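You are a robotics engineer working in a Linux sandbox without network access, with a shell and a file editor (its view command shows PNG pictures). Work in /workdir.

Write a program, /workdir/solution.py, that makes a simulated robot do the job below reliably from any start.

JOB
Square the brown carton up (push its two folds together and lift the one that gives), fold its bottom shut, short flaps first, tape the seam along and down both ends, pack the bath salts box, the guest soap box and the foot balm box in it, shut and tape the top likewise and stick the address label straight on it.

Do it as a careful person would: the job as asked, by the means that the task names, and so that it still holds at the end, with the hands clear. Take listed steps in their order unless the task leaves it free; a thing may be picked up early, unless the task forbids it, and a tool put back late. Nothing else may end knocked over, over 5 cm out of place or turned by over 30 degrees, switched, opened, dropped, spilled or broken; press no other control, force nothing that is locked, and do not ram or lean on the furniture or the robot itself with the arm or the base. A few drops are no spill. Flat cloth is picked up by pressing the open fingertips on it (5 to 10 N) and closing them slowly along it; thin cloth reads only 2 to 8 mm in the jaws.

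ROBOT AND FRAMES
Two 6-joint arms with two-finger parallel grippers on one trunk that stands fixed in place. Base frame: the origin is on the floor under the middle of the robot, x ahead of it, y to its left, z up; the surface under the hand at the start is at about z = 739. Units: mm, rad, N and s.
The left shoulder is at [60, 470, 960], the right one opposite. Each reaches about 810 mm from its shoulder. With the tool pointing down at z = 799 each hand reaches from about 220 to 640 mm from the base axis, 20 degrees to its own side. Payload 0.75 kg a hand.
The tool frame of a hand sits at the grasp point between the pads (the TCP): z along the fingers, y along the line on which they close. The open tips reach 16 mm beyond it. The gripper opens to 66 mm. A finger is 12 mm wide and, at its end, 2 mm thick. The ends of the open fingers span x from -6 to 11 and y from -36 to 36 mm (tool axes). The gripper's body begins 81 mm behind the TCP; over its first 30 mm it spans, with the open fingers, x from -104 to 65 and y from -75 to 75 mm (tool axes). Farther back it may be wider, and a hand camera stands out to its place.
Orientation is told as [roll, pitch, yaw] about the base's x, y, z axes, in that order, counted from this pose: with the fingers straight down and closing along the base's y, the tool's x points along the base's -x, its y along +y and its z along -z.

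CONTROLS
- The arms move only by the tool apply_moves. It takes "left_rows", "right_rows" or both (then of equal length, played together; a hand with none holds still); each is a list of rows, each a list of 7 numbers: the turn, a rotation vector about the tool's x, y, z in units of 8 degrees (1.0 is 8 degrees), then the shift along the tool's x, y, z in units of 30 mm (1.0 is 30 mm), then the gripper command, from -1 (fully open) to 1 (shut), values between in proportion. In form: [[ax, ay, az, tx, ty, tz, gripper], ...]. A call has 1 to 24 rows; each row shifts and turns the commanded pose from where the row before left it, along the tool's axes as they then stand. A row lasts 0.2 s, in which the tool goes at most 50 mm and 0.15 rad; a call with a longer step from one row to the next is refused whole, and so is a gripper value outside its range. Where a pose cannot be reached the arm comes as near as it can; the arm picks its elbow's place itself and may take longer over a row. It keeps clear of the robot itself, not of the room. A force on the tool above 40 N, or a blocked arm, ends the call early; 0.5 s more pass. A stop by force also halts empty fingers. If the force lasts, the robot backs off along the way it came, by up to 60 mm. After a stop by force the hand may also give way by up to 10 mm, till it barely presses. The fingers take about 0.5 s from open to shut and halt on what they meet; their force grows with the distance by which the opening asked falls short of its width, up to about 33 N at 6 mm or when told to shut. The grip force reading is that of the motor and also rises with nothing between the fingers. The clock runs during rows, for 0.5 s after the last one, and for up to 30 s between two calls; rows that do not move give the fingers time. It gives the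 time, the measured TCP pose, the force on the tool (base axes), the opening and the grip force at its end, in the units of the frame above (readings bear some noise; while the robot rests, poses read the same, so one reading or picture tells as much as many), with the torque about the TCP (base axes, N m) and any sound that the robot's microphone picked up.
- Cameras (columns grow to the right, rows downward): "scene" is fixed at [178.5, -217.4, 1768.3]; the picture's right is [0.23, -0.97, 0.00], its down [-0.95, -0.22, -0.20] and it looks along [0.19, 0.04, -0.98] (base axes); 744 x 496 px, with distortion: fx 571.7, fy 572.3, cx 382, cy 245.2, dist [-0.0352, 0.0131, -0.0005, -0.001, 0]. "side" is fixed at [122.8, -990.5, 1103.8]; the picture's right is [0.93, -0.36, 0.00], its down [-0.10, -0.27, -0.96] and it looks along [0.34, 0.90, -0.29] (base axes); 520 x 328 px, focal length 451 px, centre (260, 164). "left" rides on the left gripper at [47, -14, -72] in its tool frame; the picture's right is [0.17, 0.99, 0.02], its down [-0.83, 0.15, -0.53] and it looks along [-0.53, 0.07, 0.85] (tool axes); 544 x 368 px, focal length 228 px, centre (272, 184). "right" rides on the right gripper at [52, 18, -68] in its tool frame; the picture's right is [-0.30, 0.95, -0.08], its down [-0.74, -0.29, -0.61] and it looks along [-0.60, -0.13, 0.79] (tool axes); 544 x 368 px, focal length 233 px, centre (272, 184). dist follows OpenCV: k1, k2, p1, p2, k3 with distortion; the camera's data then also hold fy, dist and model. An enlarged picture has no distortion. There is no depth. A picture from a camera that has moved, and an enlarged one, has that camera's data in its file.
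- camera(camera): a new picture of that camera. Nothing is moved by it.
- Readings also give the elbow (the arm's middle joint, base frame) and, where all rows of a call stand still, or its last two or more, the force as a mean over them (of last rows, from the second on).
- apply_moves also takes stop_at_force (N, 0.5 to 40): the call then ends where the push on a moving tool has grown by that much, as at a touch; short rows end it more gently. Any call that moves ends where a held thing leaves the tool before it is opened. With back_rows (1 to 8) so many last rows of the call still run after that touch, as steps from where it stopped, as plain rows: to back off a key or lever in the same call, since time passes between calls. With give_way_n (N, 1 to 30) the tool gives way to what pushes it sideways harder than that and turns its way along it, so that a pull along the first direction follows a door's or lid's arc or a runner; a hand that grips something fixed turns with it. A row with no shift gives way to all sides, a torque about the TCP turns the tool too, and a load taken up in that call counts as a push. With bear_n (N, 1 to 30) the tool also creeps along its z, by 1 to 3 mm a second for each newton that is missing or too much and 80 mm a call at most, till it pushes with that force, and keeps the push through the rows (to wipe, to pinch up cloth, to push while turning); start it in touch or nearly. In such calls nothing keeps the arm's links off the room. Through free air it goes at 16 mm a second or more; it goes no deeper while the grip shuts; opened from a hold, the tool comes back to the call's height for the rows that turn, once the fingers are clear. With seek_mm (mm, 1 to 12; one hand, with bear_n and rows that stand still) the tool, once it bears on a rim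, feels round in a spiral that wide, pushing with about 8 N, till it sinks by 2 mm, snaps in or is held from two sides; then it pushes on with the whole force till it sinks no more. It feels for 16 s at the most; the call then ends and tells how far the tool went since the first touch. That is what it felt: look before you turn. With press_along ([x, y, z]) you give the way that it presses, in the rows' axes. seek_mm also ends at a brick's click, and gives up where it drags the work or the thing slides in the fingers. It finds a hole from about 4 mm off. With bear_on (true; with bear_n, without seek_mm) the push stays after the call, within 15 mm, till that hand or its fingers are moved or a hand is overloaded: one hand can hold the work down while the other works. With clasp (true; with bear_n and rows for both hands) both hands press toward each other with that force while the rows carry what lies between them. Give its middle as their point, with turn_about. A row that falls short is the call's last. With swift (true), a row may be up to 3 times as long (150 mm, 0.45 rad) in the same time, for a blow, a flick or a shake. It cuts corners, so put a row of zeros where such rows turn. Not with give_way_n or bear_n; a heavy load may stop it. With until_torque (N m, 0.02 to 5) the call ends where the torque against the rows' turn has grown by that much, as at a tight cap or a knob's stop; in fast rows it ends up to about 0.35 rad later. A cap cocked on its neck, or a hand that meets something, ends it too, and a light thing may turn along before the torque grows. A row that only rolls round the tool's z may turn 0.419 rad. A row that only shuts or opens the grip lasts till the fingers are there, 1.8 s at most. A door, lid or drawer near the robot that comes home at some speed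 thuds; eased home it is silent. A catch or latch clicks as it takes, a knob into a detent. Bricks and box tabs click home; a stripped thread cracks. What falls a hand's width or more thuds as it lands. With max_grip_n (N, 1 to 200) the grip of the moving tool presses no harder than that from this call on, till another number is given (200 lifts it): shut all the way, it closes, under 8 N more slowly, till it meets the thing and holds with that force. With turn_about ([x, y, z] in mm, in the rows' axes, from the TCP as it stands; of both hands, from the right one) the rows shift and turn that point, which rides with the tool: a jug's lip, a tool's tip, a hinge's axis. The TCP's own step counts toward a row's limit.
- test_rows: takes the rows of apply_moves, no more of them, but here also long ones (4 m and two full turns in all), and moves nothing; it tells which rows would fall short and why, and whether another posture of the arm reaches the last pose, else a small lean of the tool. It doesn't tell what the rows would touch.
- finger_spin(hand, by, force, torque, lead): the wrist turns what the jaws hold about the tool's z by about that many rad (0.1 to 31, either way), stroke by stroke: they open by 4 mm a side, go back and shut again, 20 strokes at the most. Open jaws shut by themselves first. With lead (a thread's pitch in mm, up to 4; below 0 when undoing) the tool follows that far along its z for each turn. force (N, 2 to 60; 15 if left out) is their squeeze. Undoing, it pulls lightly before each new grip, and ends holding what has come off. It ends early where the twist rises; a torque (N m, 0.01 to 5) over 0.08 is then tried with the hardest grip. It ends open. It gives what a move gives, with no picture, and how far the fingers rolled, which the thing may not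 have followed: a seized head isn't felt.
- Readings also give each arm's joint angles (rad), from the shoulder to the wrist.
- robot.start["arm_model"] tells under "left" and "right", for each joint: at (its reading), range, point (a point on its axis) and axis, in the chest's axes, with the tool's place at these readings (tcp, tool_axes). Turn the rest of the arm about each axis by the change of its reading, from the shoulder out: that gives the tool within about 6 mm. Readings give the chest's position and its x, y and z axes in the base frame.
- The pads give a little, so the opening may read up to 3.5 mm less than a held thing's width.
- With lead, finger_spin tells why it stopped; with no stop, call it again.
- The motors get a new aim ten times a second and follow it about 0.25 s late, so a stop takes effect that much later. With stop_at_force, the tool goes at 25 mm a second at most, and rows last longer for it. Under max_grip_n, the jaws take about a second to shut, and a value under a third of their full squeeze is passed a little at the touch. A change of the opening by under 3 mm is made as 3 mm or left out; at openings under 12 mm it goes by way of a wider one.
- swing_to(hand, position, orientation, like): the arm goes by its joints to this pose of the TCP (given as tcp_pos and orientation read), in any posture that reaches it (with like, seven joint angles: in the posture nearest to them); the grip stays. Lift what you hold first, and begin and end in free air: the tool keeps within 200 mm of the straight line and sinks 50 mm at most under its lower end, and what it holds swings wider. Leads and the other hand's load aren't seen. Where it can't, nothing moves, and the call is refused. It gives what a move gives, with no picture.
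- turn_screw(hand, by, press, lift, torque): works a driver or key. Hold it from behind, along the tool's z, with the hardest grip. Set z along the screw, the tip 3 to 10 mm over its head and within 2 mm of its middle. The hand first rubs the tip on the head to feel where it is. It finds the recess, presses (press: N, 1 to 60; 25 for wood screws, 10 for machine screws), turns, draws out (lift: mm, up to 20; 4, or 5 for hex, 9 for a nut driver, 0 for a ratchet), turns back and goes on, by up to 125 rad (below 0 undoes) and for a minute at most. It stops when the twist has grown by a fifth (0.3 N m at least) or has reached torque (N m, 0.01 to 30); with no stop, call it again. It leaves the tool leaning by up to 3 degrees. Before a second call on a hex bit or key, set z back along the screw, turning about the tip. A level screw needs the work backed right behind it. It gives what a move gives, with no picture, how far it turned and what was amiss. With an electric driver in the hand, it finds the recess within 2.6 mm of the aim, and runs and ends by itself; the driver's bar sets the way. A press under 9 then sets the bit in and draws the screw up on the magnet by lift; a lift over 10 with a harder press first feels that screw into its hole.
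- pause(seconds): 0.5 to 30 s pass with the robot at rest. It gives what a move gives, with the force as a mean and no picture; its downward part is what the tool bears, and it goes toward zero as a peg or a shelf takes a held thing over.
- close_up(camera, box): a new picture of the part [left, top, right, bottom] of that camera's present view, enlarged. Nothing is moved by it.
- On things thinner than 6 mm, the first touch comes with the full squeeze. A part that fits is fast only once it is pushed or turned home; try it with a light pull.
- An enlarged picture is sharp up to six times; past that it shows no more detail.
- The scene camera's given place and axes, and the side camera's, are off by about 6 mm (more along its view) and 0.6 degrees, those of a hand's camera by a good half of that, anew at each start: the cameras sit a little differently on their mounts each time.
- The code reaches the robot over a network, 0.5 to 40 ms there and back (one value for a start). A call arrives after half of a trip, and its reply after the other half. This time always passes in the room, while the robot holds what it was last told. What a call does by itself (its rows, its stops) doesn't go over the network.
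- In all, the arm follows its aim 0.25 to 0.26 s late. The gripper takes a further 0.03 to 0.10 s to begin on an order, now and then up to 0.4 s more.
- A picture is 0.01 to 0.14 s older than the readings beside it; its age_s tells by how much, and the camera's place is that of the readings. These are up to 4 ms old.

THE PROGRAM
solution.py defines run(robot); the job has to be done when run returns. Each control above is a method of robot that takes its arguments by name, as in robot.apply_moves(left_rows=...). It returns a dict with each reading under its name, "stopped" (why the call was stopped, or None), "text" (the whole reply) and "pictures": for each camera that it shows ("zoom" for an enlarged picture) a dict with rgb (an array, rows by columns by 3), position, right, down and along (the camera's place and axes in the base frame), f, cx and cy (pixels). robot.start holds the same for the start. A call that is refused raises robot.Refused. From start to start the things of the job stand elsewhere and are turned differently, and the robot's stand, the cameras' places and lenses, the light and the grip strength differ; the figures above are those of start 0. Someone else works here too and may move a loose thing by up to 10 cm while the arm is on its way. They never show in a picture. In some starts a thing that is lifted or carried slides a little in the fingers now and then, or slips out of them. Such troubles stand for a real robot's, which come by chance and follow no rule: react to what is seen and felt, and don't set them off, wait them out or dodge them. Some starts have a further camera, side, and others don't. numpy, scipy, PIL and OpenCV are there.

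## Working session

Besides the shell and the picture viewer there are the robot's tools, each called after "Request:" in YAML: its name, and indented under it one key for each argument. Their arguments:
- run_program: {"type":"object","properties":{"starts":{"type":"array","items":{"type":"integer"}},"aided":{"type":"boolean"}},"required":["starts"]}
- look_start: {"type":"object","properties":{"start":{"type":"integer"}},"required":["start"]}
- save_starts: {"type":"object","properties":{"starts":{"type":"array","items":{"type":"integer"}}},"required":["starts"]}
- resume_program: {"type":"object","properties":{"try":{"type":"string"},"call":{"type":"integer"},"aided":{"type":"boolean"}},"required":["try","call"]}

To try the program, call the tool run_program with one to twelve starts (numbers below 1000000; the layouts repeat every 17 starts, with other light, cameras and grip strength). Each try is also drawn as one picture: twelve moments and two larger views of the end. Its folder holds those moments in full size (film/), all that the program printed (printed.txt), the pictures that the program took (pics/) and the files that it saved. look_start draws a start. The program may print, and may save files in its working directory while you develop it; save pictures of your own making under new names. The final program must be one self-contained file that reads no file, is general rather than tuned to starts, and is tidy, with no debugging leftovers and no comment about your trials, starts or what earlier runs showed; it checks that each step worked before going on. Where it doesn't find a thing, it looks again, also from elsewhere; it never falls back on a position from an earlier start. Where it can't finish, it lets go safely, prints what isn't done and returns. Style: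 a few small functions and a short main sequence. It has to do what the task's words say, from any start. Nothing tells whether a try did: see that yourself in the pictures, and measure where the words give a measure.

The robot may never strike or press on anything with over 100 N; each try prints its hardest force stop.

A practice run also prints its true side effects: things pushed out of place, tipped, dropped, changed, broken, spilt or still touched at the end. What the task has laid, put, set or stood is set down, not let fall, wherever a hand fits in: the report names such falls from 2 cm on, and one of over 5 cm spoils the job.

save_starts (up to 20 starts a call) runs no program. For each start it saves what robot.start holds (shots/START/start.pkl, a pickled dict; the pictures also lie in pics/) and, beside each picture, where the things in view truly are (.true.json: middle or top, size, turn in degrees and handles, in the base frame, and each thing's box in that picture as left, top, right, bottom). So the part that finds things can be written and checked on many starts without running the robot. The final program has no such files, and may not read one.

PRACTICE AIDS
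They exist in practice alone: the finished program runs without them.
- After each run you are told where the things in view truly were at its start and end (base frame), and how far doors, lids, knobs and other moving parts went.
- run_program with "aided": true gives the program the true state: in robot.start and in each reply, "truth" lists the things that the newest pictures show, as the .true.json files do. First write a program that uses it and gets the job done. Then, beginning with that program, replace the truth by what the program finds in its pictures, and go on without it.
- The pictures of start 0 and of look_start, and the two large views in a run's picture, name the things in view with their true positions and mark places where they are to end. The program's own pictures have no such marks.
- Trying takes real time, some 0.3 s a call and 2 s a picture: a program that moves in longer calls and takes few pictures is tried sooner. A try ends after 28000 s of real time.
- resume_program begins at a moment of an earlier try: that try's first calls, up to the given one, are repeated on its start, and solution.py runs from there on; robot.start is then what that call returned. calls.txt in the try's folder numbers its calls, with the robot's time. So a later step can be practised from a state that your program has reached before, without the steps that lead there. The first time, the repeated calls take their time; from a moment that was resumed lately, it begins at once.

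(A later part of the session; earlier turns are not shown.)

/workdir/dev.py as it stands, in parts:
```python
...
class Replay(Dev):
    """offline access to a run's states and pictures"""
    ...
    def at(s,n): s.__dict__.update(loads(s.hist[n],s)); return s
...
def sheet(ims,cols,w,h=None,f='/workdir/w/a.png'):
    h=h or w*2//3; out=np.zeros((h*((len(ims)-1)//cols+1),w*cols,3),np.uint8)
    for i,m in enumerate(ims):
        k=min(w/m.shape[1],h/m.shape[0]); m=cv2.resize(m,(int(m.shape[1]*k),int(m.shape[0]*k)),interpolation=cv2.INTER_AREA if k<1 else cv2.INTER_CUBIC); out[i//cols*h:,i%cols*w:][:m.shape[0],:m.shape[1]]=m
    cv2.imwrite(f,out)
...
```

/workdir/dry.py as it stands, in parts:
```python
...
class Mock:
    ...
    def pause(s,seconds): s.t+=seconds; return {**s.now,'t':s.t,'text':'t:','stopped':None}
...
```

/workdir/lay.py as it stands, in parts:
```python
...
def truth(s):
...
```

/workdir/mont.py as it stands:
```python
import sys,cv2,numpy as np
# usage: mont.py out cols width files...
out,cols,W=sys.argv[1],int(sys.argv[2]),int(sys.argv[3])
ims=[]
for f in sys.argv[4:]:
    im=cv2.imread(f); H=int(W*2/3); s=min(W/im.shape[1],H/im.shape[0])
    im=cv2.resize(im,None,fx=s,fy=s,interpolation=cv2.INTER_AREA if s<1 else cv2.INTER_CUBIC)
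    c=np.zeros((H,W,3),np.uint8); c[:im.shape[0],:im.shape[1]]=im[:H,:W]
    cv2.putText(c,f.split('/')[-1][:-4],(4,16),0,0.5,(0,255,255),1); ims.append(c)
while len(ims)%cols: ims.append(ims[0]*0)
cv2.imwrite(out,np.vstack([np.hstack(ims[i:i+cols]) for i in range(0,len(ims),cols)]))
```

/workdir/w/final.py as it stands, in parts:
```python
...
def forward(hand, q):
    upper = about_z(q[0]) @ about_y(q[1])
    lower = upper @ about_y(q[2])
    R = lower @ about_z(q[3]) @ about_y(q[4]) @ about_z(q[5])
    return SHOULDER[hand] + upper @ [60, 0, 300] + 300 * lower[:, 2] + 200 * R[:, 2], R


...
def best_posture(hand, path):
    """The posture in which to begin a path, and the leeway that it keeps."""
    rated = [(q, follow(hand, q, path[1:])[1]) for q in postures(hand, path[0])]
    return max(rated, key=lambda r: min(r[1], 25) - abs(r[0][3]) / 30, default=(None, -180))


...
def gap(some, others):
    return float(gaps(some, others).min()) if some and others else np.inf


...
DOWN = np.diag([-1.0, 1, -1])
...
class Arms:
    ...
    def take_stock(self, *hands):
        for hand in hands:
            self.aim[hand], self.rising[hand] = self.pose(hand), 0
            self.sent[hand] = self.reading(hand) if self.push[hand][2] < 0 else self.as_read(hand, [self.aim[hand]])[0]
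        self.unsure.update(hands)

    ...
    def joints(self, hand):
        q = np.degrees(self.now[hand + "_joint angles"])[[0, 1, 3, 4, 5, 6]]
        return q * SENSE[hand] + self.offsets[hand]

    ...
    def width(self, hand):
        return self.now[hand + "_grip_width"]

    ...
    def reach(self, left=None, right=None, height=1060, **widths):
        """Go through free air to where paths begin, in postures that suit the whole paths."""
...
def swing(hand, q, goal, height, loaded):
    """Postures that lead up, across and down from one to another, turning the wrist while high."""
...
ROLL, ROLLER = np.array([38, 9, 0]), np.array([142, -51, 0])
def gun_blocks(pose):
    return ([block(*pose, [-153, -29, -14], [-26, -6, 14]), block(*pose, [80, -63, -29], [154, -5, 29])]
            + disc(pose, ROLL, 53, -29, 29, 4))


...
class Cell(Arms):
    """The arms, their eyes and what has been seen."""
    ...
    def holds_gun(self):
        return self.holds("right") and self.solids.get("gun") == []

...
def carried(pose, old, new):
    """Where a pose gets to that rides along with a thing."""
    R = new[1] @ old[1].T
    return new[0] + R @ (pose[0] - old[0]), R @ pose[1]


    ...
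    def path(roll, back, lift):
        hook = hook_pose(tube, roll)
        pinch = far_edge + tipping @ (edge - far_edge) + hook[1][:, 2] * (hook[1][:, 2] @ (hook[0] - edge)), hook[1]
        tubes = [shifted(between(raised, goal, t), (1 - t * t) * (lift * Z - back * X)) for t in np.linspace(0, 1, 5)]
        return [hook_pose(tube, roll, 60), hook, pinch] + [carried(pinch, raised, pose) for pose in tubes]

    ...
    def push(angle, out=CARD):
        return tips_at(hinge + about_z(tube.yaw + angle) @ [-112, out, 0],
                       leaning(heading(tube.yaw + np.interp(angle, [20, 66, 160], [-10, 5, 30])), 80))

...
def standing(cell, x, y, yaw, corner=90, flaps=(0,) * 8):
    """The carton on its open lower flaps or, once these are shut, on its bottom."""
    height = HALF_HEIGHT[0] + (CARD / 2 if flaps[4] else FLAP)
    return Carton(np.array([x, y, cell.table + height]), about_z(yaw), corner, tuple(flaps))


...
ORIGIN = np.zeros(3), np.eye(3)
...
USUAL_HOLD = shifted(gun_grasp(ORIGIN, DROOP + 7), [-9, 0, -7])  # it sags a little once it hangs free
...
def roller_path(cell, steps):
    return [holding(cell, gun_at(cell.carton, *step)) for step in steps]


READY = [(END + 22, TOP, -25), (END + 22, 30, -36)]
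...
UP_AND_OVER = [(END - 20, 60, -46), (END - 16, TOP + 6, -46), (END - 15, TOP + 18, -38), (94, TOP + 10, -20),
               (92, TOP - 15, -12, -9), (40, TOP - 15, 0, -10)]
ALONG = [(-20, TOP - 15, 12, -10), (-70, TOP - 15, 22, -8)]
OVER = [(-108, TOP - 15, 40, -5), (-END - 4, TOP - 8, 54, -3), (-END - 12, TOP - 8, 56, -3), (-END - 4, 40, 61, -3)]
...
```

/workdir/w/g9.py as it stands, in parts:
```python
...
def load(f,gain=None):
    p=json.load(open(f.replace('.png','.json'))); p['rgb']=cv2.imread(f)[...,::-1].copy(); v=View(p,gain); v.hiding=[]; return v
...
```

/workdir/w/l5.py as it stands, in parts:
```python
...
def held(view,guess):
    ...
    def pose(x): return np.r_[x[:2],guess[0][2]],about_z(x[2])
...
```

View /workdir/w/a.png

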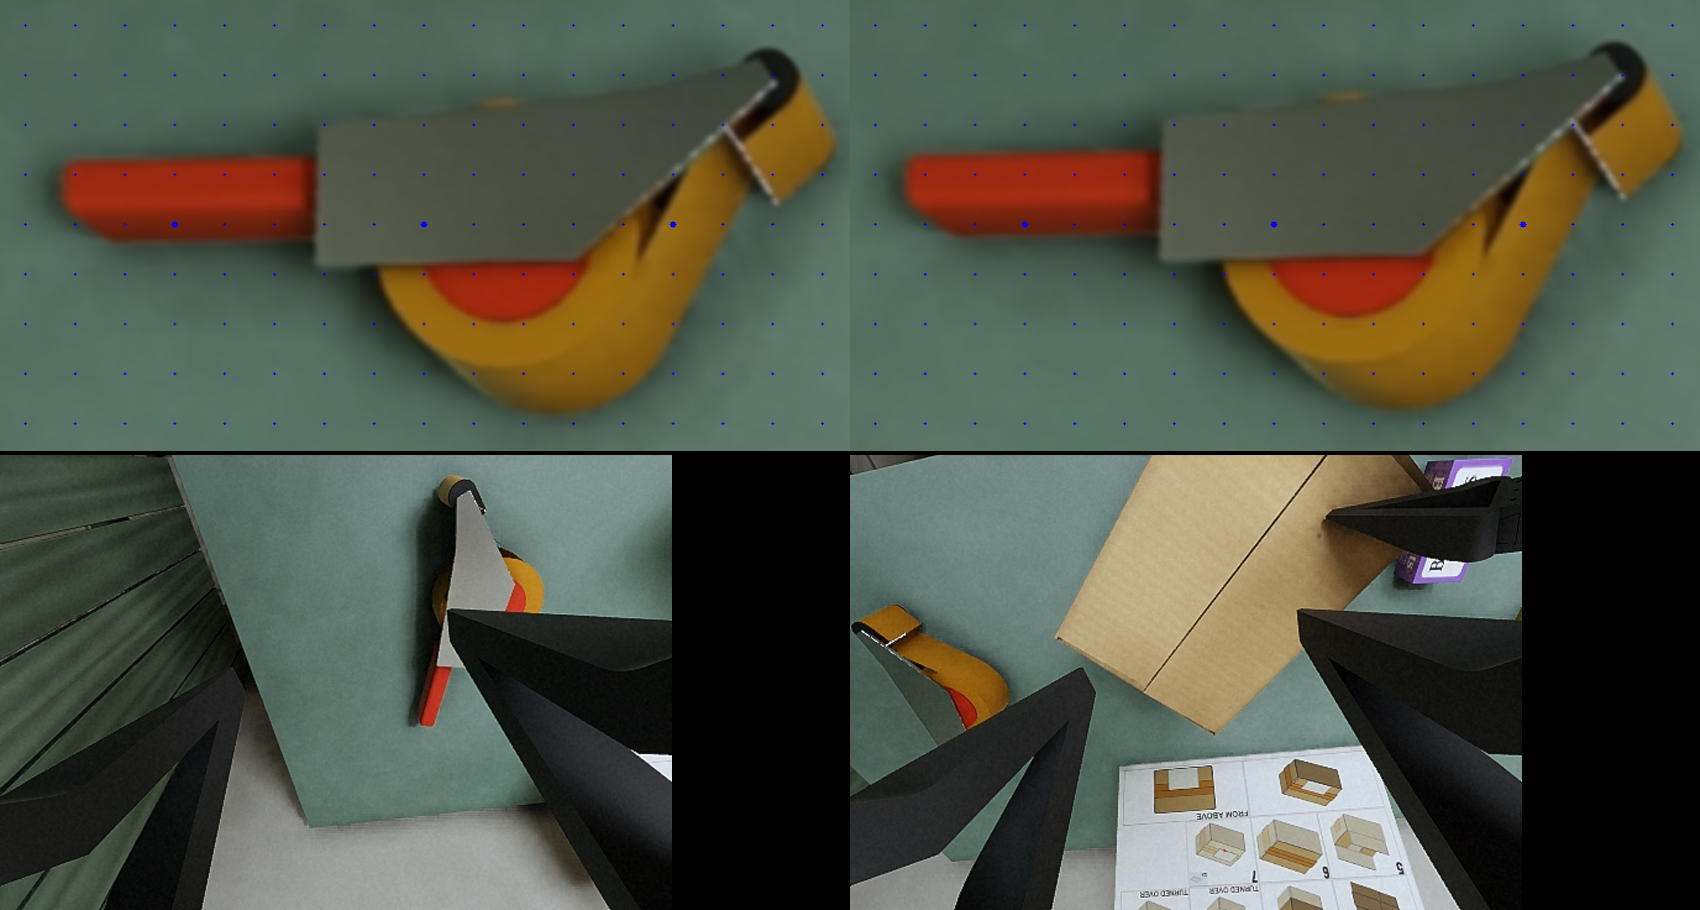

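```bash
cd /workdir; grep -h -H "MISHAP" runs/{09,1}*/log.txt | sed 's/runs.//; s/.log.txt//; s/dev.Mishap: //; s/_start/_/' | grep -v "does not cover" | cut -c1-190; echo; ls -d runs/1[01]*_start* | wc -l; for r in 112_start22 114_start45; do ls runs/$r/p0*.pkl | tail -8 | xargs -n1 basename | tr '\n' ' '; done; python3 mont.py w/a.png 2 700 $(ls runs/112_start22/film/*.png | tail -1) $(ls runs/114_start45/film/*.png | tail -1)
```

```text
107_18:[471] MISHAP shut_and_tape the long flaps would not shut ['shut_and_tape', 'fold_long_flaps']
107_21:[245] MISHAP shut_and_tape the long flaps would not shut ['shut_and_tape', 'fold_long_flaps']
107_26:[374] MISHAP pack_box a thing slipped out of the fingers ['pack_box', 'pick_box', 'move', 'move', 'play']
107_27:[69] MISHAP move_box a thing slipped out of the fingers ['move_box', 'pick_box', 'move', 'move', 'play']
107_30:[298] MISHAP shut_and_tape the long flaps would not shut ['shut_and_tape', 'fold_long_flaps']
107_32:[76] MISHAP move_gun a thing slipped out of the fingers ['move_gun', 'pick_gun', 'move', 'move', 'play']
107_32:[384] MISHAP pack_box a thing slipped out of the fingers ['pack_box', 'reach', 'play']
111_18:[74] MISHAP move_gun a thing slipped out of the fingers ['move_gun', 'pick_gun', 'move', 'move', 'play']
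111_19:[378] MISHAP pack_box a thing slipped out of the fingers ['pack_box', 'pick_box', 'move', 'move', 'play']
111_19:[555] MISHAP shut_and_tape an arm was stopped on its way ['shut_and_tape', 'fold_long_flaps', 'keep_in_place', 'carry', 'arrive']
111_22:[59] MISHAP move_gun a thing slipped out of the fingers ['move_gun', 'put_gun', 'arrive', 'move', 'move', 'play']
111_24:[623] MISHAP shut_and_tape an arm was stopped on its way ['shut_and_tape', 'fold_long_flaps', 'keep_in_place', 'carry', 'arrive']
111_27:[67] MISHAP move_box a thing slipped out of the fingers ['move_box', 'pick_box', 'move', 'move', 'play']
112_19:[563] MISHAP fold_flaps a long flap would not fold ['fold_flaps']
112_21:[256] MISHAP fold_flaps a long flap would not fold ['fold_flaps']
112_21:[474] MISHAP pack_box a thing slipped out of the fingers ['pack_box', 'pick_box', 'move', 'move', 'play']
112_22:[225] MISHAP fold_flaps a long flap would not fold ['fold_flaps']
112_22:[701] MISHAP shut_and_tape a thing slipped out of the fingers ['shut_and_tape', 'tape_seam', 'reach', 'play']
112_24:[67] MISHAP move_gun a thing slipped out of the fingers ['move_gun', 'pick_gun', 'move', 'move', 'play']
112_25:[55] MISHAP move_gun a thing slipped out of the fingers ['move_gun', 'pick_gun', 'move', 'move', 'play']
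112_25:[385] MISHAP move_box a thing slipped out of the fingers ['move_box', 'pick_box', 'move', 'move', 'play']
112_27:[326] MISHAP move_box a thing slipped out of the fingers ['move_box', 'pick_box', 'move', 'move', 'play']
112_28:[313] MISHAP fold_flaps a long flap would not fold ['fold_flaps']
112_32:[262] MISHAP fold_flaps a long flap would not fold ['fold_flaps']
112_32:[626] MISHAP fold_flaps an arm was stopped on its way ['fold_flaps', 'fold_short_flaps', 'push_short_flaps', 'keep_in_place', 'carry', 'arrive']
112_32:[637] MISHAP fold_flaps an arm was stopped on its way ['fold_flaps', 'keep_in_place', 'carry', 'arrive']
112_32:[649] MISHAP fold_flaps an arm was stopped on its way ['fold_flaps', 'keep_in_place', 'carry', 'arrive']
112_32:[820] MISHAP fold_flaps an arm was stopped on its way ['fold_flaps', 'fold_short_flaps', 'push_short_flaps', 'keep_in_place', 'carry', 'arrive']
114_35:[497] MISHAP fold_flaps the short flaps would not stay down ['fold_flaps', 'fold_short_flaps']
114_35:[527] MISHAP fold_flaps the short flaps would not stay down ['fold_flaps', 'fold_short_flaps']
114_35:[556] MISHAP fold_flaps the short flaps would not stay down ['fold_flaps', 'fold_short_flaps']
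114_35:[599] MISHAP fold_flaps the short flaps would not stay down ['fold_flaps', 'fold_short_flaps']
114_37:[346] MISHAP shut_and_tape a thing slipped out of the fingers ['shut_and_tape', 'tape_seam', 'put_gun', 'arrive', 'move', 'move', 'play']
114_38:[400] MISHAP move_box a thing slipped out of the fingers ['move_box', 'pick_box', 'move', 'move', 'play']
119_42:[431] MISHAP pack_box a thing slipped out of the fingers ['pack_box', 'pick_box', 'move', 'move', 'play']
120_36:[749] MISHAP the tape gun slid in the fingers

82
p0694.pkl p0710.pkl p0716.pkl p0717.pkl p0718.pkl p0720.pkl p0723.pkl p0726.pkl p0042.pkl p0044.pkl p0045.pkl p0047.pkl p0050.pkl p0053.pkl p0056.pkl p0059.pkl 
```

View /workdir/w/a.png

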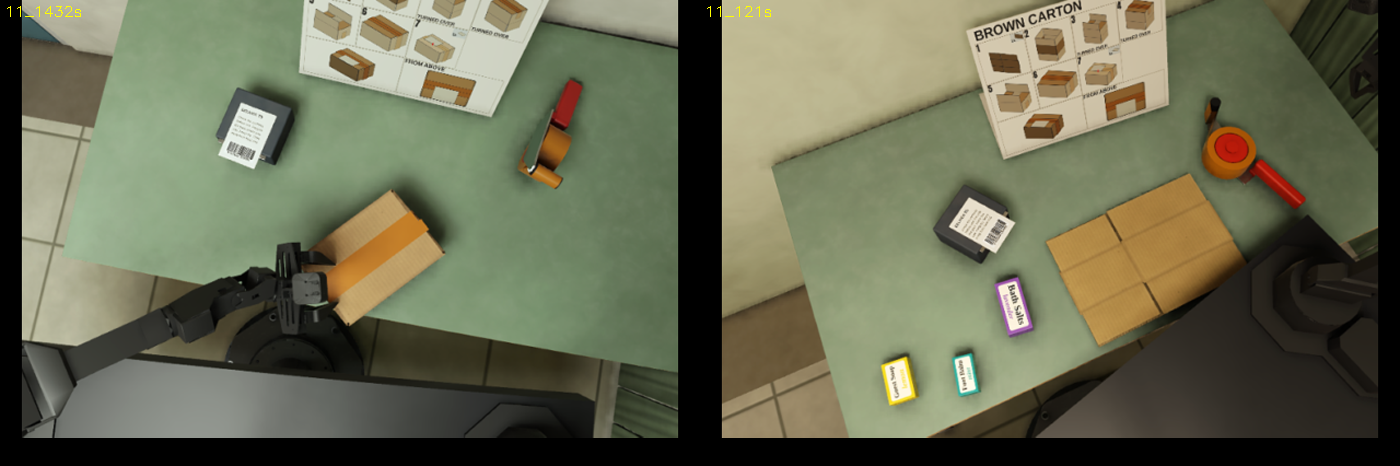

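```bash
cd /workdir; cat > w/g10.py <<'E'
import sys; sys.path[:0]=['/workdir']
from dev import *
for d,a,b in ('112_start22',696,703),('119_start36',733,742),('120_start36',733,742),('111_start22',52,61),('114_start37',340,348),('112_start24',62,68):
    try: r=Replay(d)
    except Exception as e: continue
    print(d)
    for n in range(a,b):
        if n not in r.hist: continue
        r.at(n); p,R=r.pose('right'); t=r.truth.get('red tape gun',{})
        print(' ',n,r.now['t'],p.round(),'w',r.width('right'),'f',r.now['right_finger_force'],'M',R.T@r.now['right_moment']*10,'gun',(R.T@(t['centre']-p)).round() if t.get('n')==n else '')
E
python3 w/g10.py; grep -n "^\[70[01]\]" runs/112_start22/log.txt | cut -c1-400
```

```text
112_start22
  696 1377.8 [ 437. -534.  756.] w 22.0 f 9.8 M [ 1.5  2.  -0.2] gun [ 50. -23.  -7.]
  697 1380.3 [ 479. -586.  880.] w 23.9 f 10.4 M [ 0.5  0.7 -0.1] gun [ 39. -20.  40.]
  698 1381.6 [ 479. -586.  880.] w 22.7 f 23.8 M [-1.4 -0.6  0.2] gun [ 40. -20.  40.]
  699 1383.0 [ 480. -587.  965.] w 21.8 f 21.1 M [-0.  -0.3  0.2] gun [ 28. -21.  49.]
  700 1388.4 [ 506. -511. 1081.] w 21.8 f 25.6 M [-3.7 -0.8  0.8] gun [ 24. -23.  50.]
  701 1393.2 [ 531. -432. 1083.] w 0.0 f 20.6 M [ 1.6 -0.7  0.2] gun 
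  702 1394.1 [ 531. -432. 1083.] w 0.0 f 20.5 M [ 1.5 -0.6  0.4] gun 
119_start36
  733 1507.5 [ 344. -623.  882.] w 22.1 f 12.5 M [-2.8 -0.2 -0.3] gun [ 52. -15.  28.]
  734 1508.8 [ 344. -623.  883.] w 21.8 f 28.3 M [-2.4  0.   0.3] gun [ 51. -15.  28.]
  735 1510.1 [ 343. -623.  971.] w 21.8 f 28.6 M [-2.1 -1.3  0. ] gun [ 50. -14.  31.]
  736 1515.7 [ 389. -567. 1079.] w 21.6 f 28.8 M [ 3.3 -1.1 -0.1] gun [ -4. -13. 141.]
  737 1521.0 [ 438. -492. 1079.] w 21.6 f 29.2 M [4.2 1.6 0. ] gun [ -8. -15. 141.]
  738 1526.3 [ 485. -419. 1079.] w 21.6 f 29.3 M [3.8 3.7 0.3] gun [ -8. -20. 141.]
  739 1530.2 [ 543. -376. 1015.] w 21.6 f 29.2 M [ 4.2  2.  -0.6] gun [ 25. -21. 138.]
  740 1530.2 [ 543. -376. 1015.] w 21.6 f 29.2 M [ 4.2  2.  -0.6] gun [ 25. -21. 138.]
  741 1531.5 [ 543. -376. 1015.] w 21.6 f 28.9 M [ 3.5  3.  -0.3] gun [ 25. -21. 138.]
120_start36
  733 1507.5 [ 344. -623.  882.] w 22.1 f 12.5 M [-2.8 -0.2 -0.3] gun [ 52. -15.  28.]
  734 1508.8 [ 344. -623.  883.] w 21.8 f 28.3 M [-2.4  0.   0.3] gun [ 51. -15.  28.]
  735 1510.1 [ 343. -623.  971.] w 21.8 f 28.6 M [-2.1 -1.3  0. ] gun [ 50. -14.  31.]
  736 1515.7 [ 389. -567. 1079.] w 21.6 f 28.8 M [ 3.3 -1.1 -0.1] gun [ -4. -13. 141.]
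  737 1521.0 [ 438. -492. 1079.] w 21.6 f 29.2 M [4.2 1.6 0. ] gun [ -8. -15. 141.]
  738 1526.3 [ 485. -419. 1079.] w 21.6 f 29.3 M [3.8 3.7 0.3] gun [ -8. -20. 141.]
  739 1530.2 [ 543. -376. 1015.] w 21.6 f 29.2 M [ 4.2  2.  -0.6] gun [ 25. -21. 138.]
  740 1532.6 [ 541. -377. 1015.] w 21.6 f 28.8 M [ 3.9  2.7 -0.5] gun [ 26. -22. 137.]
  741 1532.6 [ 541. -377. 1015.] w 21.6 f 28.8 M [ 3.9  2.7 -0.5] gun [ 26. -22. 137.]
111_start22
  52 98.9 [ 437. -532.  826.] w 66.1 f 0.0 M [ 1.  -0.   0.8] gun [ 52. -21.  63.]
  53 100.5 [ 439. -535.  758.] w 66.1 f 0.0 M [-1.2 -1.2  0.2] gun [ 50. -21.  -5.]
  54 104.6 [ 438. -535.  756.] w 22.0 f 10.6 M [-0.3  0.4 -0.5] gun [ 50. -22.  -7.]
  55 107.1 [ 483. -584.  880.] w 22.0 f 10.7 M [-0.4  0.6  0.5] gun [ 49. -21.  25.]
  56 108.5 [ 483. -585.  880.] w 22.0 f 25.7 M [-1.3 -1.2  0.5] gun [ 49. -21.  26.]
  57 109.8 [ 482. -585.  965.] w 21.8 f 25.1 M [-0.1 -1.6  0.2] gun [ 48. -20.  29.]
  58 112.3 [ 479. -619.  975.] w 21.8 f 25.3 M [-1.2 -3.1  0.2] gun [ 47. -21.  29.]
  59 113.5 [ 482. -619.  899.] w 0.0 f 18.8 M [-0.9 -1.2 -0. ] gun [ -7.  44. 133.]
  60 114.5 [ 482. -619.  899.] w 0.0 f 18.7 M [0.3 0.4 0.3] gun [ -6.  45. 135.]
114_start37
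  340 683.0 [ 257.  -15. 1158.] w 23.0 f 20.1 M [-1.8 -2.4  1.6] gun [ 50. -10.  29.]
  341 688.2 [ 257.  -15. 1159.] w 23.0 f 21.1 M [-1.8 -2.1  1.8] gun [ 50. -10.  29.]
  342 691.5 [ 527. -278. 1170.] w 22.4 f 21.1 M [ 1.2 -1.1  0. ] gun [ 46. -13.  36.]
  343 697.0 [ 535. -385. 1137.] w 22.1 f 20.4 M [-0.  -2.1  1.4] gun [ 46. -18.  36.]
  344 702.4 [ 548. -515. 1095.] w 22.1 f 20.7 M [-0.5 -2.1  0.1] gun [ 50. -22.  36.]
  345 705.6 [ 579. -564.  980.] w 22.1 f 21.1 M [-0.5 -2.1 -0.3] gun [ 52. -22.  34.]
  346 707.4 [ 580. -562.  905.] w 0.0 f 16.8 M [0.4 2.  0.1] gun [  0.  54. 136.]
  347 708.3 [ 580. -562.  905.] w 0.0 f 16.4 M [0.3 1.6 0.2] gun [  0.  54. 136.]
112_start24
  62 117.1 [ 541. -558.  885.] w 66.0 f 0.1 M [ 0.4 -1.6 -0.3] gun [ 37. -27. 127.]
  63 118.4 [ 542. -557.  828.] w 66.0 f 0.0 M [ 1.1 -0.4  0.8] gun [ 45. -18.  68.]
  64 118.4 [ 542. -557.  828.] w 66.0 f 0.0 M [ 1.1 -0.4  0.8] gun [ 45. -18.  68.]
  65 120.0 [ 542. -559.  758.] w 66.0 f 0.0 M [ 0.3 -1.  -0.4] gun [ 46. -19.  -2.]
  66 125.0 [ 539. -559.  754.] w 22.0 f 9.7 M [ 1.6 -0.7  0.6] gun [ 48. -19.  -6.]
  67 127.6 [ 569. -539.  843.] w 0.0 f 0.4 M [-0.7  1.4 -0.1] gun [ 19. -19.  83.]
176:[701] STOP ['heard: thud', 'stopped in row 20 (right hand): the held thing left the tool; the commanded pose is now the measured one']
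177:[701] MISHAP shut_and_tape dev.Mishap: a thing slipped out of the fingers ['shut_and_tape', 'tape_seam', 'reach', 'play']
```

```bash
cd /workdir; cp solution.py w/solution_121.py; cat > solution.py <<'E'
import pickle, numpy as np
from scipy.spatial.transform import Rotation
def run(robot):
    r=robot.camera(camera="right"); s=robot.camera(camera="scene"); n=robot.pause(seconds=0.5)
    pickle.dump((r,s,n),open('held.pkl','wb'))
    R=Rotation.from_euler("xyz",n["right_orientation"]).as_matrix()@np.diag([-1.,1,-1])
    for t in r['truth']+s['truth']:
        if 'gun' in t['name']: print((R.T@(np.array(t['centre'])-n['right_tcp_pos'])).round(),n['right_grip_width'],n['right_finger_force'])
E
```

```text
(no output)
```

Request:
resume_program:
  try: "111_start22"
  call: 57
  aided: true

```text
start 22: the program ran to its end; ended at 111 s after 3 calls; force stops 0; side effects: gift gun is still touched; picture: runs/122_start22/film.png
truly, at the start (base frame, mm): brown carton middle [502.0, -165.0, 736.0], turned -89.0 degrees; bath salts box middle [459.0, 61.0, 754.0], turned 167.0 degrees; brown carton inside top [457.0, -166.0, 812.0], turned -89.0 degrees; guest soap box middle [629.0, 200.0, 749.0], turned -11.0 degrees; foot balm box middle [427.0, 206.0, 752.0], turned 76.0 degrees; address label middle [619.0, 83.0, 809.0], turned -106.0 degrees; brown carton front bottom flap middle [413.0, -167.0, 736.0], turned to 0.0 degrees (shut 90.0, open 0.0); brown carton left bottom flap middle [416.0, -132.0, 742.0], turned to 0.0 degrees (shut 90.0, open 0.0); brown carton back bottom flap middle [417.0, -317.0, 745.0], turned to 0.0 degrees (shut 90.0, open 0.0); brown carton left wall middle [501.0, -130.0, 742.0], turned to 2.0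 degrees (shut 90.0, open 0.0); brown carton right bottom flap middle [421.0, -352.0, 738.0], turned to -0.0 degrees (shut 90.0, open 0.0); brown carton back wall middle [505.0, -315.0, 745.0], turned to 178.0 degrees (shut 90.0, open 0.0); brown carton right wall middle [506.0, -350.0, 738.0], turned to 2.0 degrees (shut 90.0, open 0.0); brown carton left top flap middle [586.0, -128.0, 742.0], turned to 0.0 degrees (shut 90.0, open 0.0); brown carton front top flap middle [591.0, -163.0, 736.0], turned to 0.0 degrees (shut 90.0, open 0.0); brown carton back top flap middle [594.0, -313.0, 745.0], turned to 0.0 degrees (shut 90.0, open 0.0)
truly, at the end (base frame, mm): brown carton middle [502.0, -165.0, 736.0], turned -89.0 degrees; bath salts box middle [459.0, 61.0, 754.0], turned 167.0 degrees; brown carton inside top [457.0, -166.0, 812.0], turned -89.0 degrees; guest soap box middle [629.0, 200.0, 749.0], turned -11.0 degrees; foot balm box middle [427.0, 206.0, 752.0], turned 76.0 degrees; address label middle [619.0, 83.0, 809.0], turned -106.0 degrees; red tape gun middle [529.0, -605.0, 936.0], turned -48.0 degrees; brown carton right wall middle [506.0, -350.0, 738.0], turned to 2.0 degrees (shut 90.0, open 0.0); brown carton right bottom flap middle [421.0, -352.0, 738.0], turned to -0.0 degrees (shut 90.0, open 0.0); brown carton right top flap middle [591.0, -348.0, 738.0], turned to -0.0 degrees (shut 90.0, open 0.0); brown carton back wall middle [505.0, -315.0, 745.0], turned to 178.0 degrees (shut 90.0, open 0.0); brown carton back bottom flap middle [417.0, -317.0, 745.0], turned to 0.0 degrees (shut 90.0, open 0.0); brown carton back top flap middle [594.0, -313.0, 745.0], turned to 0.0 degrees (shut 90.0, open 0.0)
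truly, parts that move: brown carton front bottom flap turns from 90 (shut) to 0 (open) degrees: 0 at the start, 0 to 0 on the way, 0 at the end; brown carton left bottom flap turns from 90 (shut) to 0 (open) degrees: 0 at the start, 0 to 0 on the way, 0 at the end; brown carton back bottom flap turns from 90 (shut) to 0 (open) degrees: 0 at the start, 0 to 0 on the way, 0 at the end; brown carton left wall turns from 90 (shut) to 0 (open) degrees: 2 at the start, 2 to 2 on the way, 2 at the end; brown carton right bottom flap turns from 90 (shut) to 0 (open) degrees: -0 at the start, -0 to -0 on the way, -0 at the end; brown carton back wall turns from 90 (shut) to 0 (open) degrees: 178 at the start, 178 to 178 on the way, 178 at the end; brown carton right wall turns from 90 (shut) to 0 (open) degrees: 2 at the start, 2 to 2 on the way, 2 at the end; brown carton left top flap turns from 90 (shut) to 0 (open) degrees: 0 at the start, 0 to 0 on the way, 0 at the end
[ 44. -17.  32.] 21.8 25.7
[ 44. -17.  32.] 21.8 25.7
```

Request:
resume_program:
  try: "121_start56"
  call: 260
  aided: true

```text
start 56: the program ran to its end; ended at 501 s after 3 calls; force stops 0; side effects: gift carton back bottom is still touched; gift carton front bottom is still touched; gift gun is still touched; picture: runs/123_start56/film.png
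truly, at the start (base frame, mm): brown carton middle [502.0, -165.0, 736.0], turned -89.0 degrees; bath salts box middle [459.0, 61.0, 754.0], turned 167.0 degrees; brown carton inside top [457.0, -166.0, 812.0], turned -89.0 degrees; guest soap box middle [629.0, 200.0, 749.0], turned -11.0 degrees; foot balm box middle [427.0, 206.0, 752.0], turned 76.0 degrees; address label middle [619.0, 83.0, 809.0], turned -106.0 degrees; brown carton left bottom flap middle [416.0, -132.0, 742.0], turned to 0.0 degrees (shut 90.0, open 0.0); brown carton front bottom flap middle [413.0, -167.0, 736.0], turned to 0.0 degrees (shut 90.0, open 0.0); brown carton back bottom flap middle [417.0, -317.0, 745.0], turned to 0.0 degrees (shut 90.0, open 0.0); brown carton left wall middle [501.0, -130.0, 742.0], turned to 2.0 degrees (shut 90.0, open 0.0); brown carton right bottom flap middle [421.0, -352.0, 738.0], turned to -0.0 degrees (shut 90.0, open 0.0); brown carton back wall middle [505.0, -315.0, 745.0], turned to 178.0 degrees (shut 90.0, open 0.0); brown carton left top flap middle [586.0, -128.0, 742.0], turned to 0.0 degrees (shut 90.0, open 0.0); brown carton right wall middle [506.0, -350.0, 738.0], turned to 2.0 degrees (shut 90.0, open 0.0); brown carton front top flap middle [591.0, -163.0, 736.0], turned to 0.0 degrees (shut 90.0, open 0.0); brown carton back top flap middle [594.0, -313.0, 745.0], turned to 0.0 degrees (shut 90.0, open 0.0)
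truly, at the end (base frame, mm): brown carton middle [348.0, -221.0, 860.0], turned -51.0 degrees; bath salts box middle [459.0, 61.0, 754.0], turned 167.0 degrees; brown carton inside top [408.0, -173.0, 905.0], turned -51.0 degrees; guest soap box middle [629.0, 200.0, 749.0], turned -11.0 degrees; foot balm box middle [427.0, 206.0, 752.0], turned 76.0 degrees; address label middle [619.0, 83.0, 809.0], turned -106.0 degrees; brown carton left bottom flap middle [362.0, -119.0, 906.0], turned to 91.9 degrees (shut 90.0, open 0.0); brown carton left wall middle [339.0, -89.0, 860.0], turned to 87.4 degrees (shut 90.0, open 0.0); red tape gun middle [524.0, -643.0, 935.0], turned -45.0 degrees; brown carton front bottom flap middle [378.0, -197.0, 911.0], turned to 90.4 degrees (shut 90.0, open 0.0); brown carton back bottom flap middle [442.0, -153.0, 911.0], turned to 90.3 degrees (shut 90.0, open 0.0); brown carton back wall middle [471.0, -129.0, 860.0], turned to 92.6 degrees (shut 90.0, open 0.0); brown carton left top flap middle [339.0, -88.0, 775.0], turned to -0.2 degrees (shut 90.0, open 0.0); brown carton right bottom flap middle [458.0, -231.0, 907.0], turned to 90.3 degrees (shut 90.0, open 0.0); brown carton back top flap middle [471.0, -130.0, 771.0], turned to 1.6 degrees (shut 90.0, open 0.0); brown carton right wall middle [481.0, -262.0, 860.0], turned to 87.4 degrees (shut 90.0, open 0.0)
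truly, parts that move: brown carton left bottom flap turns from 90 (shut) to 0 (open) degrees: 0 at the start, -1.3 to 153.9 on the way, 91.9 at the end; brown carton front bottom flap turns from 90 (shut) to 0 (open) degrees: 0 at the start, -0.1 to 90.4 on the way, 90.4 at the end; brown carton back bottom flap turns from 90 (shut) to 0 (open) degrees: 0 at the start, -4.4 to 90.3 on the way, 90.3 at the end; brown carton left wall turns from 90 (shut) to 0 (open) degrees: 2 at the start, 2 to 135 on the way, 87.4 at the end; brown carton right bottom flap turns from 90 (shut) to 0 (open) degrees: -0 at the start, -0 to 151.2 on the way, 90.3 at the end; brown carton back wall turns from 90 (shut) to 0 (open) degrees: 178 at the start, 45 to 178 on the way, 92.6 at the end; brown carton left top flap turns from 90 (shut) to 0 (open) degrees: 0 at the start, -0.2 to 0 on the way, -0.2 at the end; brown carton right wall turns from 90 (shut) to 0 (open) degrees: 2 at the start, 2 to 135 on the way, 87.4 at the end
[ 47. -19.  34.] 21.8 22.7
[ 47. -19.  34.] 21.8 22.7
```

```bash
cd /workdir; cat > solution.py <<'E'
import sys; sys.path.insert(0,'/workdir')
from dev import *
class Chunk:
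    def __init__(s,robot): s.r=robot; s.start=robot.start; s.Refused=robot.Refused; s.k=0
    def __getattr__(s,a): return getattr(s.r,a)
    def apply_moves(s,right_rows,**kw):
        for i in range(0,len(right_rows),4):
            n=s.r.apply_moves(right_rows=right_rows[i:i+4],**kw)
            R=Rotation.from_euler("xyz",n["right_orientation"]).as_matrix()@DOWN
            c=s.r.camera(camera='right'); s.k+=1; pickle.dump((c,n),open(f'held{s.k:02d}.pkl','wb'))
            print(n['t'],np.round(n['right_tcp_pos']),'g',-R[2],[(R.T@(np.array(t['centre'])-n['right_tcp_pos'])).round() for t in c['truth'] if 'gun' in t['name']],n['right_grip_width'],n['right_finger_force'],n['stopped'])
            if n['stopped']: break
        return n
def run(robot):
    c=Cell(Chunk(robot)); c.grip['right']=1; c.push['right']=4.3*Z; c.take_stock('right'); c.table=734; c.carton=standing(c,409,-175,-51); c.gun_hold=USUAL_HOLD
    try: c.reach(right=roller_path(c, READY + UP_AND_OVER + ALONG + OVER), height=1080)
    except Failed as e: print(e)
E
```

```text
(no output)
```

Request:
resume_program:
  try: "121_start56"
  call: 260
  aided: true

```text
start 56: the program ran to its end; ended at 523 s after 35 calls; force stops 0; side effects: gift carton back bottom is still touched; gift carton front bottom is still touched; gift gun is still touched; picture: runs/124_start56/film.png
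truly, at the start (base frame, mm): brown carton middle [502.0, -165.0, 736.0], turned -89.0 degrees; bath salts box middle [459.0, 61.0, 754.0], turned 167.0 degrees; brown carton inside top [457.0, -166.0, 812.0], turned -89.0 degrees; guest soap box middle [629.0, 200.0, 749.0], turned -11.0 degrees; foot balm box middle [427.0, 206.0, 752.0], turned 76.0 degrees; address label middle [619.0, 83.0, 809.0], turned -106.0 degrees; brown carton left bottom flap middle [416.0, -132.0, 742.0], turned to 0.0 degrees (shut 90.0, open 0.0); brown carton front bottom flap middle [413.0, -167.0, 736.0], turned to 0.0 degrees (shut 90.0, open 0.0); brown carton back bottom flap middle [417.0, -317.0, 745.0], turned to 0.0 degrees (shut 90.0, open 0.0); brown carton left wall middle [501.0, -130.0, 742.0], turned to 2.0 degrees (shut 90.0, open 0.0); brown carton right bottom flap middle [421.0, -352.0, 738.0], turned to -0.0 degrees (shut 90.0, open 0.0); brown carton back wall middle [505.0, -315.0, 745.0], turned to 178.0 degrees (shut 90.0, open 0.0); brown carton left top flap middle [586.0, -128.0, 742.0], turned to 0.0 degrees (shut 90.0, open 0.0); brown carton right wall middle [506.0, -350.0, 738.0], turned to 2.0 degrees (shut 90.0, open 0.0); brown carton front top flap middle [591.0, -163.0, 736.0], turned to 0.0 degrees (shut 90.0, open 0.0); brown carton back top flap middle [594.0, -313.0, 745.0], turned to 0.0 degrees (shut 90.0, open 0.0)
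truly, at the end (base frame, mm): brown carton middle [348.0, -221.0, 860.0], turned -51.0 degrees; bath salts box middle [459.0, 61.0, 754.0], turned 167.0 degrees; brown carton inside top [408.0, -173.0, 905.0], turned -51.0 degrees; guest soap box middle [629.0, 200.0, 749.0], turned -11.0 degrees; foot balm box middle [427.0, 206.0, 752.0], turned 76.0 degrees; address label middle [619.0, 83.0, 809.0], turned -106.0 degrees; brown carton left bottom flap middle [362.0, -119.0, 906.0], turned to 91.9 degrees (shut 90.0, open 0.0); brown carton left wall middle [339.0, -89.0, 860.0], turned to 87.4 degrees (shut 90.0, open 0.0); red tape gun middle [570.0, -374.0, 1038.0], turned 130.0 degrees; brown carton front bottom flap middle [378.0, -197.0, 911.0], turned to 90.4 degrees (shut 90.0, open 0.0); brown carton back bottom flap middle [442.0, -153.0, 911.0], turned to 90.3 degrees (shut 90.0, open 0.0); brown carton back wall middle [471.0, -129.0, 860.0], turned to 92.6 degrees (shut 90.0, open 0.0); brown carton left top flap middle [339.0, -88.0, 775.0], turned to -0.2 degrees (shut 90.0, open 0.0); brown carton right bottom flap middle [458.0, -231.0, 907.0], turned to 90.3 degrees (shut 90.0, open 0.0); brown carton front top flap middle [349.0, -221.0, 771.0], turned to 0.6 degrees (shut 90.0, open 0.0); brown carton right wall middle [481.0, -262.0, 860.0], turned to 87.4 degrees (shut 90.0, open 0.0)
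truly, parts that move: brown carton left bottom flap turns from 90 (shut) to 0 (open) degrees: 0 at the start, 0 to 91.9 on the way, 91.9 at the end; brown carton front bottom flap turns from 90 (shut) to 0 (open) degrees: 0 at the start, 0 to 90.4 on the way, 90.4 at the end; brown carton back bottom flap turns from 90 (shut) to 0 (open) degrees: 0 at the start, 0 to 90.3 on the way, 90.3 at the end; brown carton left wall turns from 90 (shut) to 0 (open) degrees: 2 at the start, 2 to 87.4 on the way, 87.4 at the end; brown carton right bottom flap turns from 90 (shut) to 0 (open) degrees: -0 at the start, -0 to 90.3 on the way, 90.3 at the end; brown carton back wall turns from 90 (shut) to 0 (open) degrees: 178 at the start, 92.6 to 178 on the way, 92.6 at the end; brown carton left top flap turns from 90 (shut) to 0 (open) degrees: 0 at the start, -0.2 to 0 on the way, -0.2 at the end; brown carton right wall turns from 90 (shut) to 0 (open) degrees: 2 at the start, 2 to 87.4 on the way, 87.4 at the end
501.7 [ 477. -624. 1060.] g [-0.2  0.1  1. ] [array([ 47., -18.,  34.])] 21.8 22.2 None
503.1 [ 478. -612. 1098.] g [-0.2  0.2  0.9] [array([ 47., -18.,  35.])] 21.8 22.6 None
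504.4 [ 482. -595. 1100.] g [-0.2  0.3  0.9] [array([ 47., -18.,  35.])] 21.8 22.3 None
505.7 [ 485. -578. 1100.] g [-0.1  0.3  0.9] [array([ 47., -17.,  34.])] 21.8 22.3 None
507.0 [ 487. -560. 1101.] g [0.  0.4 0.9] [array([ 47., -16.,  36.])] 21.8 22.3 None
508.4 [ 488. -542. 1102.] g [0.1 0.4 0.9] [array([ 47., -16.,  36.])] 21.8 22.4 None
509.7 [ 491. -526. 1102.] g [0.2 0.4 0.9] [array([ 47., -16.,  36.])] 21.8 22.3 None
511.0 [ 494. -508. 1104.] g [0.3 0.3 0.9] [array([ 47., -16.,  36.])] 21.8 22.2 None
512.3 [ 496. -492. 1104.] g [0.4 0.3 0.9] [array([ 47., -16.,  36.])] 21.8 22.0 None
513.6 [ 499. -473. 1104.] g [0.5 0.2 0.8] [array([ 47., -16.,  36.])] 21.8 21.7 None
515.0 [ 501. -457. 1104.] g [0.6 0.1 0.8] [array([ 47., -17.,  35.])] 21.8 22.4 None
516.5 [ 503. -439. 1106.] g [ 0.6 -0.   0.8] [array([ 47., -16.,  36.])] 21.8 22.1 None
517.9 [ 506. -422. 1106.] g [ 0.6 -0.2  0.8] [array([ 48., -16.,  35.])] 21.8 22.1 None
519.2 [ 508. -405. 1106.] g [ 0.6 -0.3  0.7] [array([ 47., -16.,  35.])] 21.8 21.4 None
520.5 [ 528. -384. 1107.] g [ 0.6 -0.4  0.7] [array([ 47., -16.,  35.])] 21.8 22.2 None
521.8 [ 580. -375. 1110.] g [ 0.6 -0.4  0.7] [array([ 47., -16.,  35.])] 21.8 22.3 None
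522.5 [ 580. -375. 1110.] g [ 0.6 -0.4  0.7] [array([ 47., -16.,  35.])] 21.8 22.4 None
```

```bash
cd /workdir; cat > w/g11.py <<'E'
import sys; sys.path[:0]=['/workdir']
from dev import *
r=Replay('112_start22')
for n in 699,700,701: r.at(n); print(n,r.joints('right'))
r.at(699); r.gun_hold=USUAL_HOLD
q=best_posture('right',roller_path(r,READY+UP_AND_OVER+ALONG+OVER))[0]
W=swing('right',r.joints('right'),q,1080,True)
for i,q in enumerate(W):
    if i%4==0:
        P=forward('right',q); G=carried(ORIGIN,USUAL_HOLD,P); B=gun_blocks(G)
        print(i,q.round(),P[0].round(),'nose',(G[0]+G[1]@ROLLER).round(),'g in gun',-G[1][2],{k:round(gap(B,b)) for k,b in r.solids.items() if k in('leaflet','trunk')})
print([ (n,Replay.at(r,n).now['t']) for n in (697,698)])
for n in range(200,700):
    r.at(n); t=r.truth.get('red tape gun',{})
    if r.holds_gun() and t.get('n')==n:
        p,R=r.pose('right'); print(n,(R.T@(t['centre']-p)).round().astype(int),end=';') if n%3==0 else 0
E
python3 w/g11.py; python3 - <<'E'
import pickle,cv2,numpy as np,sys
sys.path.insert(0,'/workdir')
from dev import *
ims=[]
for f in 'runs/122_start22/held.pkl','runs/123_start56/held.pkl':
    r,s,n=pickle.load(open(f,'rb')); ims+=[r['pictures']['right']['rgb'][...,::-1],s['pictures']['scene']['rgb'][...,::-1]]
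for k in 8,16:
    r,n=pickle.load(open(f'runs/124_start56/held{k:02d}.pkl','rb')); ims+=[r['pictures']['right']['rgb'][...,::-1]]
sheet(ims,3,544)
E
```

```text
699 [ -15.5   17.6   84.4   -0.1   79.3 -147.2]
700 [ -12.6    5.3   82.8   17.1   75.2 -112.6]
701 [ -8.5   7.7  84.   34.7  71.  -77.8]
0 [ -16.   15.   84.   -0.   79. -147.] [ 481. -587.  984.] nose [ 550. -713.  844.] g in gun [ 0.7 -0.  -0.7] {'trunk': 309, 'leaflet': 211}
4 [ -16.    7.   82.   -0.   79. -147.] [ 481. -587. 1061.] nose [ 573. -719.  942.] g in gun [ 0.6 -0.1 -0.8] {'trunk': 322, 'leaflet': 218}
8 [ -15.    5.   82.    4.   78. -140.] [ 483. -572. 1080.] nose [ 569. -704.  958.] g in gun [ 0.6 -0.2 -0.8] {'trunk': 323, 'leaflet': 191}
12 [ -15.    4.   83.    7.   78. -133.] [ 485. -556. 1080.] nose [ 560. -685.  947.] g in gun [ 0.7 -0.3 -0.7] {'trunk': 322, 'leaflet': 194}
16 [ -14.    3.   84.   11.   77. -125.] [ 488. -540. 1080.] nose [ 549. -663.  935.] g in gun [ 0.7 -0.3 -0.6] {'trunk': 321, 'leaflet': 179}
20 [ -14.    3.   85.   14.   76. -118.] [ 490. -524. 1080.] nose [ 538. -638.  923.] g in gun [ 0.8 -0.4 -0.5] {'trunk': 330, 'leaflet': 165}
24 [ -13.    3.   86.   18.   75. -111.] [ 492. -508. 1080.] nose [ 527. -610.  912.] g in gun [ 0.8 -0.4 -0.5] {'trunk': 343, 'leaflet': 165}
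28 [ -12.    3.   87.   22.   74. -103.] [ 494. -492. 1080.] nose [ 516. -579.  901.] g in gun [ 0.9 -0.3 -0.4] {'trunk': 332, 'leaflet': 165}
32 [-12.   3.  88.  25.  73. -96.] [ 497. -477. 1080.] nose [ 504. -545.  892.] g in gun [ 0.9 -0.3 -0.3] {'trunk': 316, 'leaflet': 157}
36 [-11.   3.  89.  29.  72. -89.] [ 499. -461. 1080.] nose [ 493. -509.  886.] g in gun [ 1.  -0.2 -0.2] {'trunk': 301, 'leaflet': 158}
40 [-10.   3.  90.  33.  72. -82.] [ 501. -445. 1080.] nose [ 482. -470.  883.] g in gun [ 1.  -0.1 -0.1] {'trunk': 286, 'leaflet': 159}
44 [ -9.   3.  91.  36.  71. -74.] [ 503. -429. 1080.] nose [ 472. -430.  883.] g in gun [ 1. -0. -0.] {'trunk': 271, 'leaflet': 153}
48 [ -8.   3.  92.  40.  70. -67.] [ 506. -413. 1080.] nose [ 462. -389.  886.] g in gun [1.  0.1 0. ] {'trunk': 259, 'leaflet': 147}
52 [ -7.   4.  92.  44.  69. -60.] [ 508. -398. 1080.] nose [ 453. -348.  894.] g in gun [1.  0.2 0. ] {'trunk': 248, 'leaflet': 169}
56 [ -6.   4.  93.  47.  68. -52.] [ 510. -382. 1080.] nose [ 445. -308.  906.] g in gun [0.9 0.3 0.1] {'trunk': 239, 'leaflet': 186}
60 [ -4.  19.  83.  48.  68. -51.] [ 565. -367. 1027.] nose [ 485. -288.  862.] g in gun [0.9 0.4 0. ] {'trunk': 278, 'leaflet': 124}
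[(697, 1380.3), (698, 1381.6)]
270 [ 49 -23  -8];273 [ 48 -21  28];276 [ 42 -17  30];279 [ 41 -18  30];282 [ 43 -16  29];285 [ 43 -16  29];288 [ 44 -16  27];291 [ 44 -16  27];294 [ 45 -15  28];297 [ 48 -11  28];300 [50 -8 26];303 [50 -8 27];306 [50 -8 27];309 [ 52 -20  29];339 [ 49 -24  -7];342 [ 47 -22  30];345 [ 39 -17  32];348 [ 39 -18  32];351 [ 42 -16  32];354 [ 42 -16  32];357 [ 42 -16  31];360 [ 42 -16  31];363 [ 44 -15  31];366 [ 46 -10  32];369 [44 -9 35];372 [ 44 -10  35];375 [ 49 -21  33];627 [ 48 -22  24];630 [ 44 -22  29];633 [ 38 -17  31];636 [ 41 -17  31];639 [ 42 -17  30];642 [ 42 -17  29];645 [ 42 -17  29];648 [ 42 -17  28];651 [ 48 -11  26];654 [50 -8 23];657 [50 -7 24];660 [ 45 -11  33];663 [ 45 -12  34];666 [ 47 -21  32];696 [ 50 -23  -7];699 [ 28 -21  49];
```

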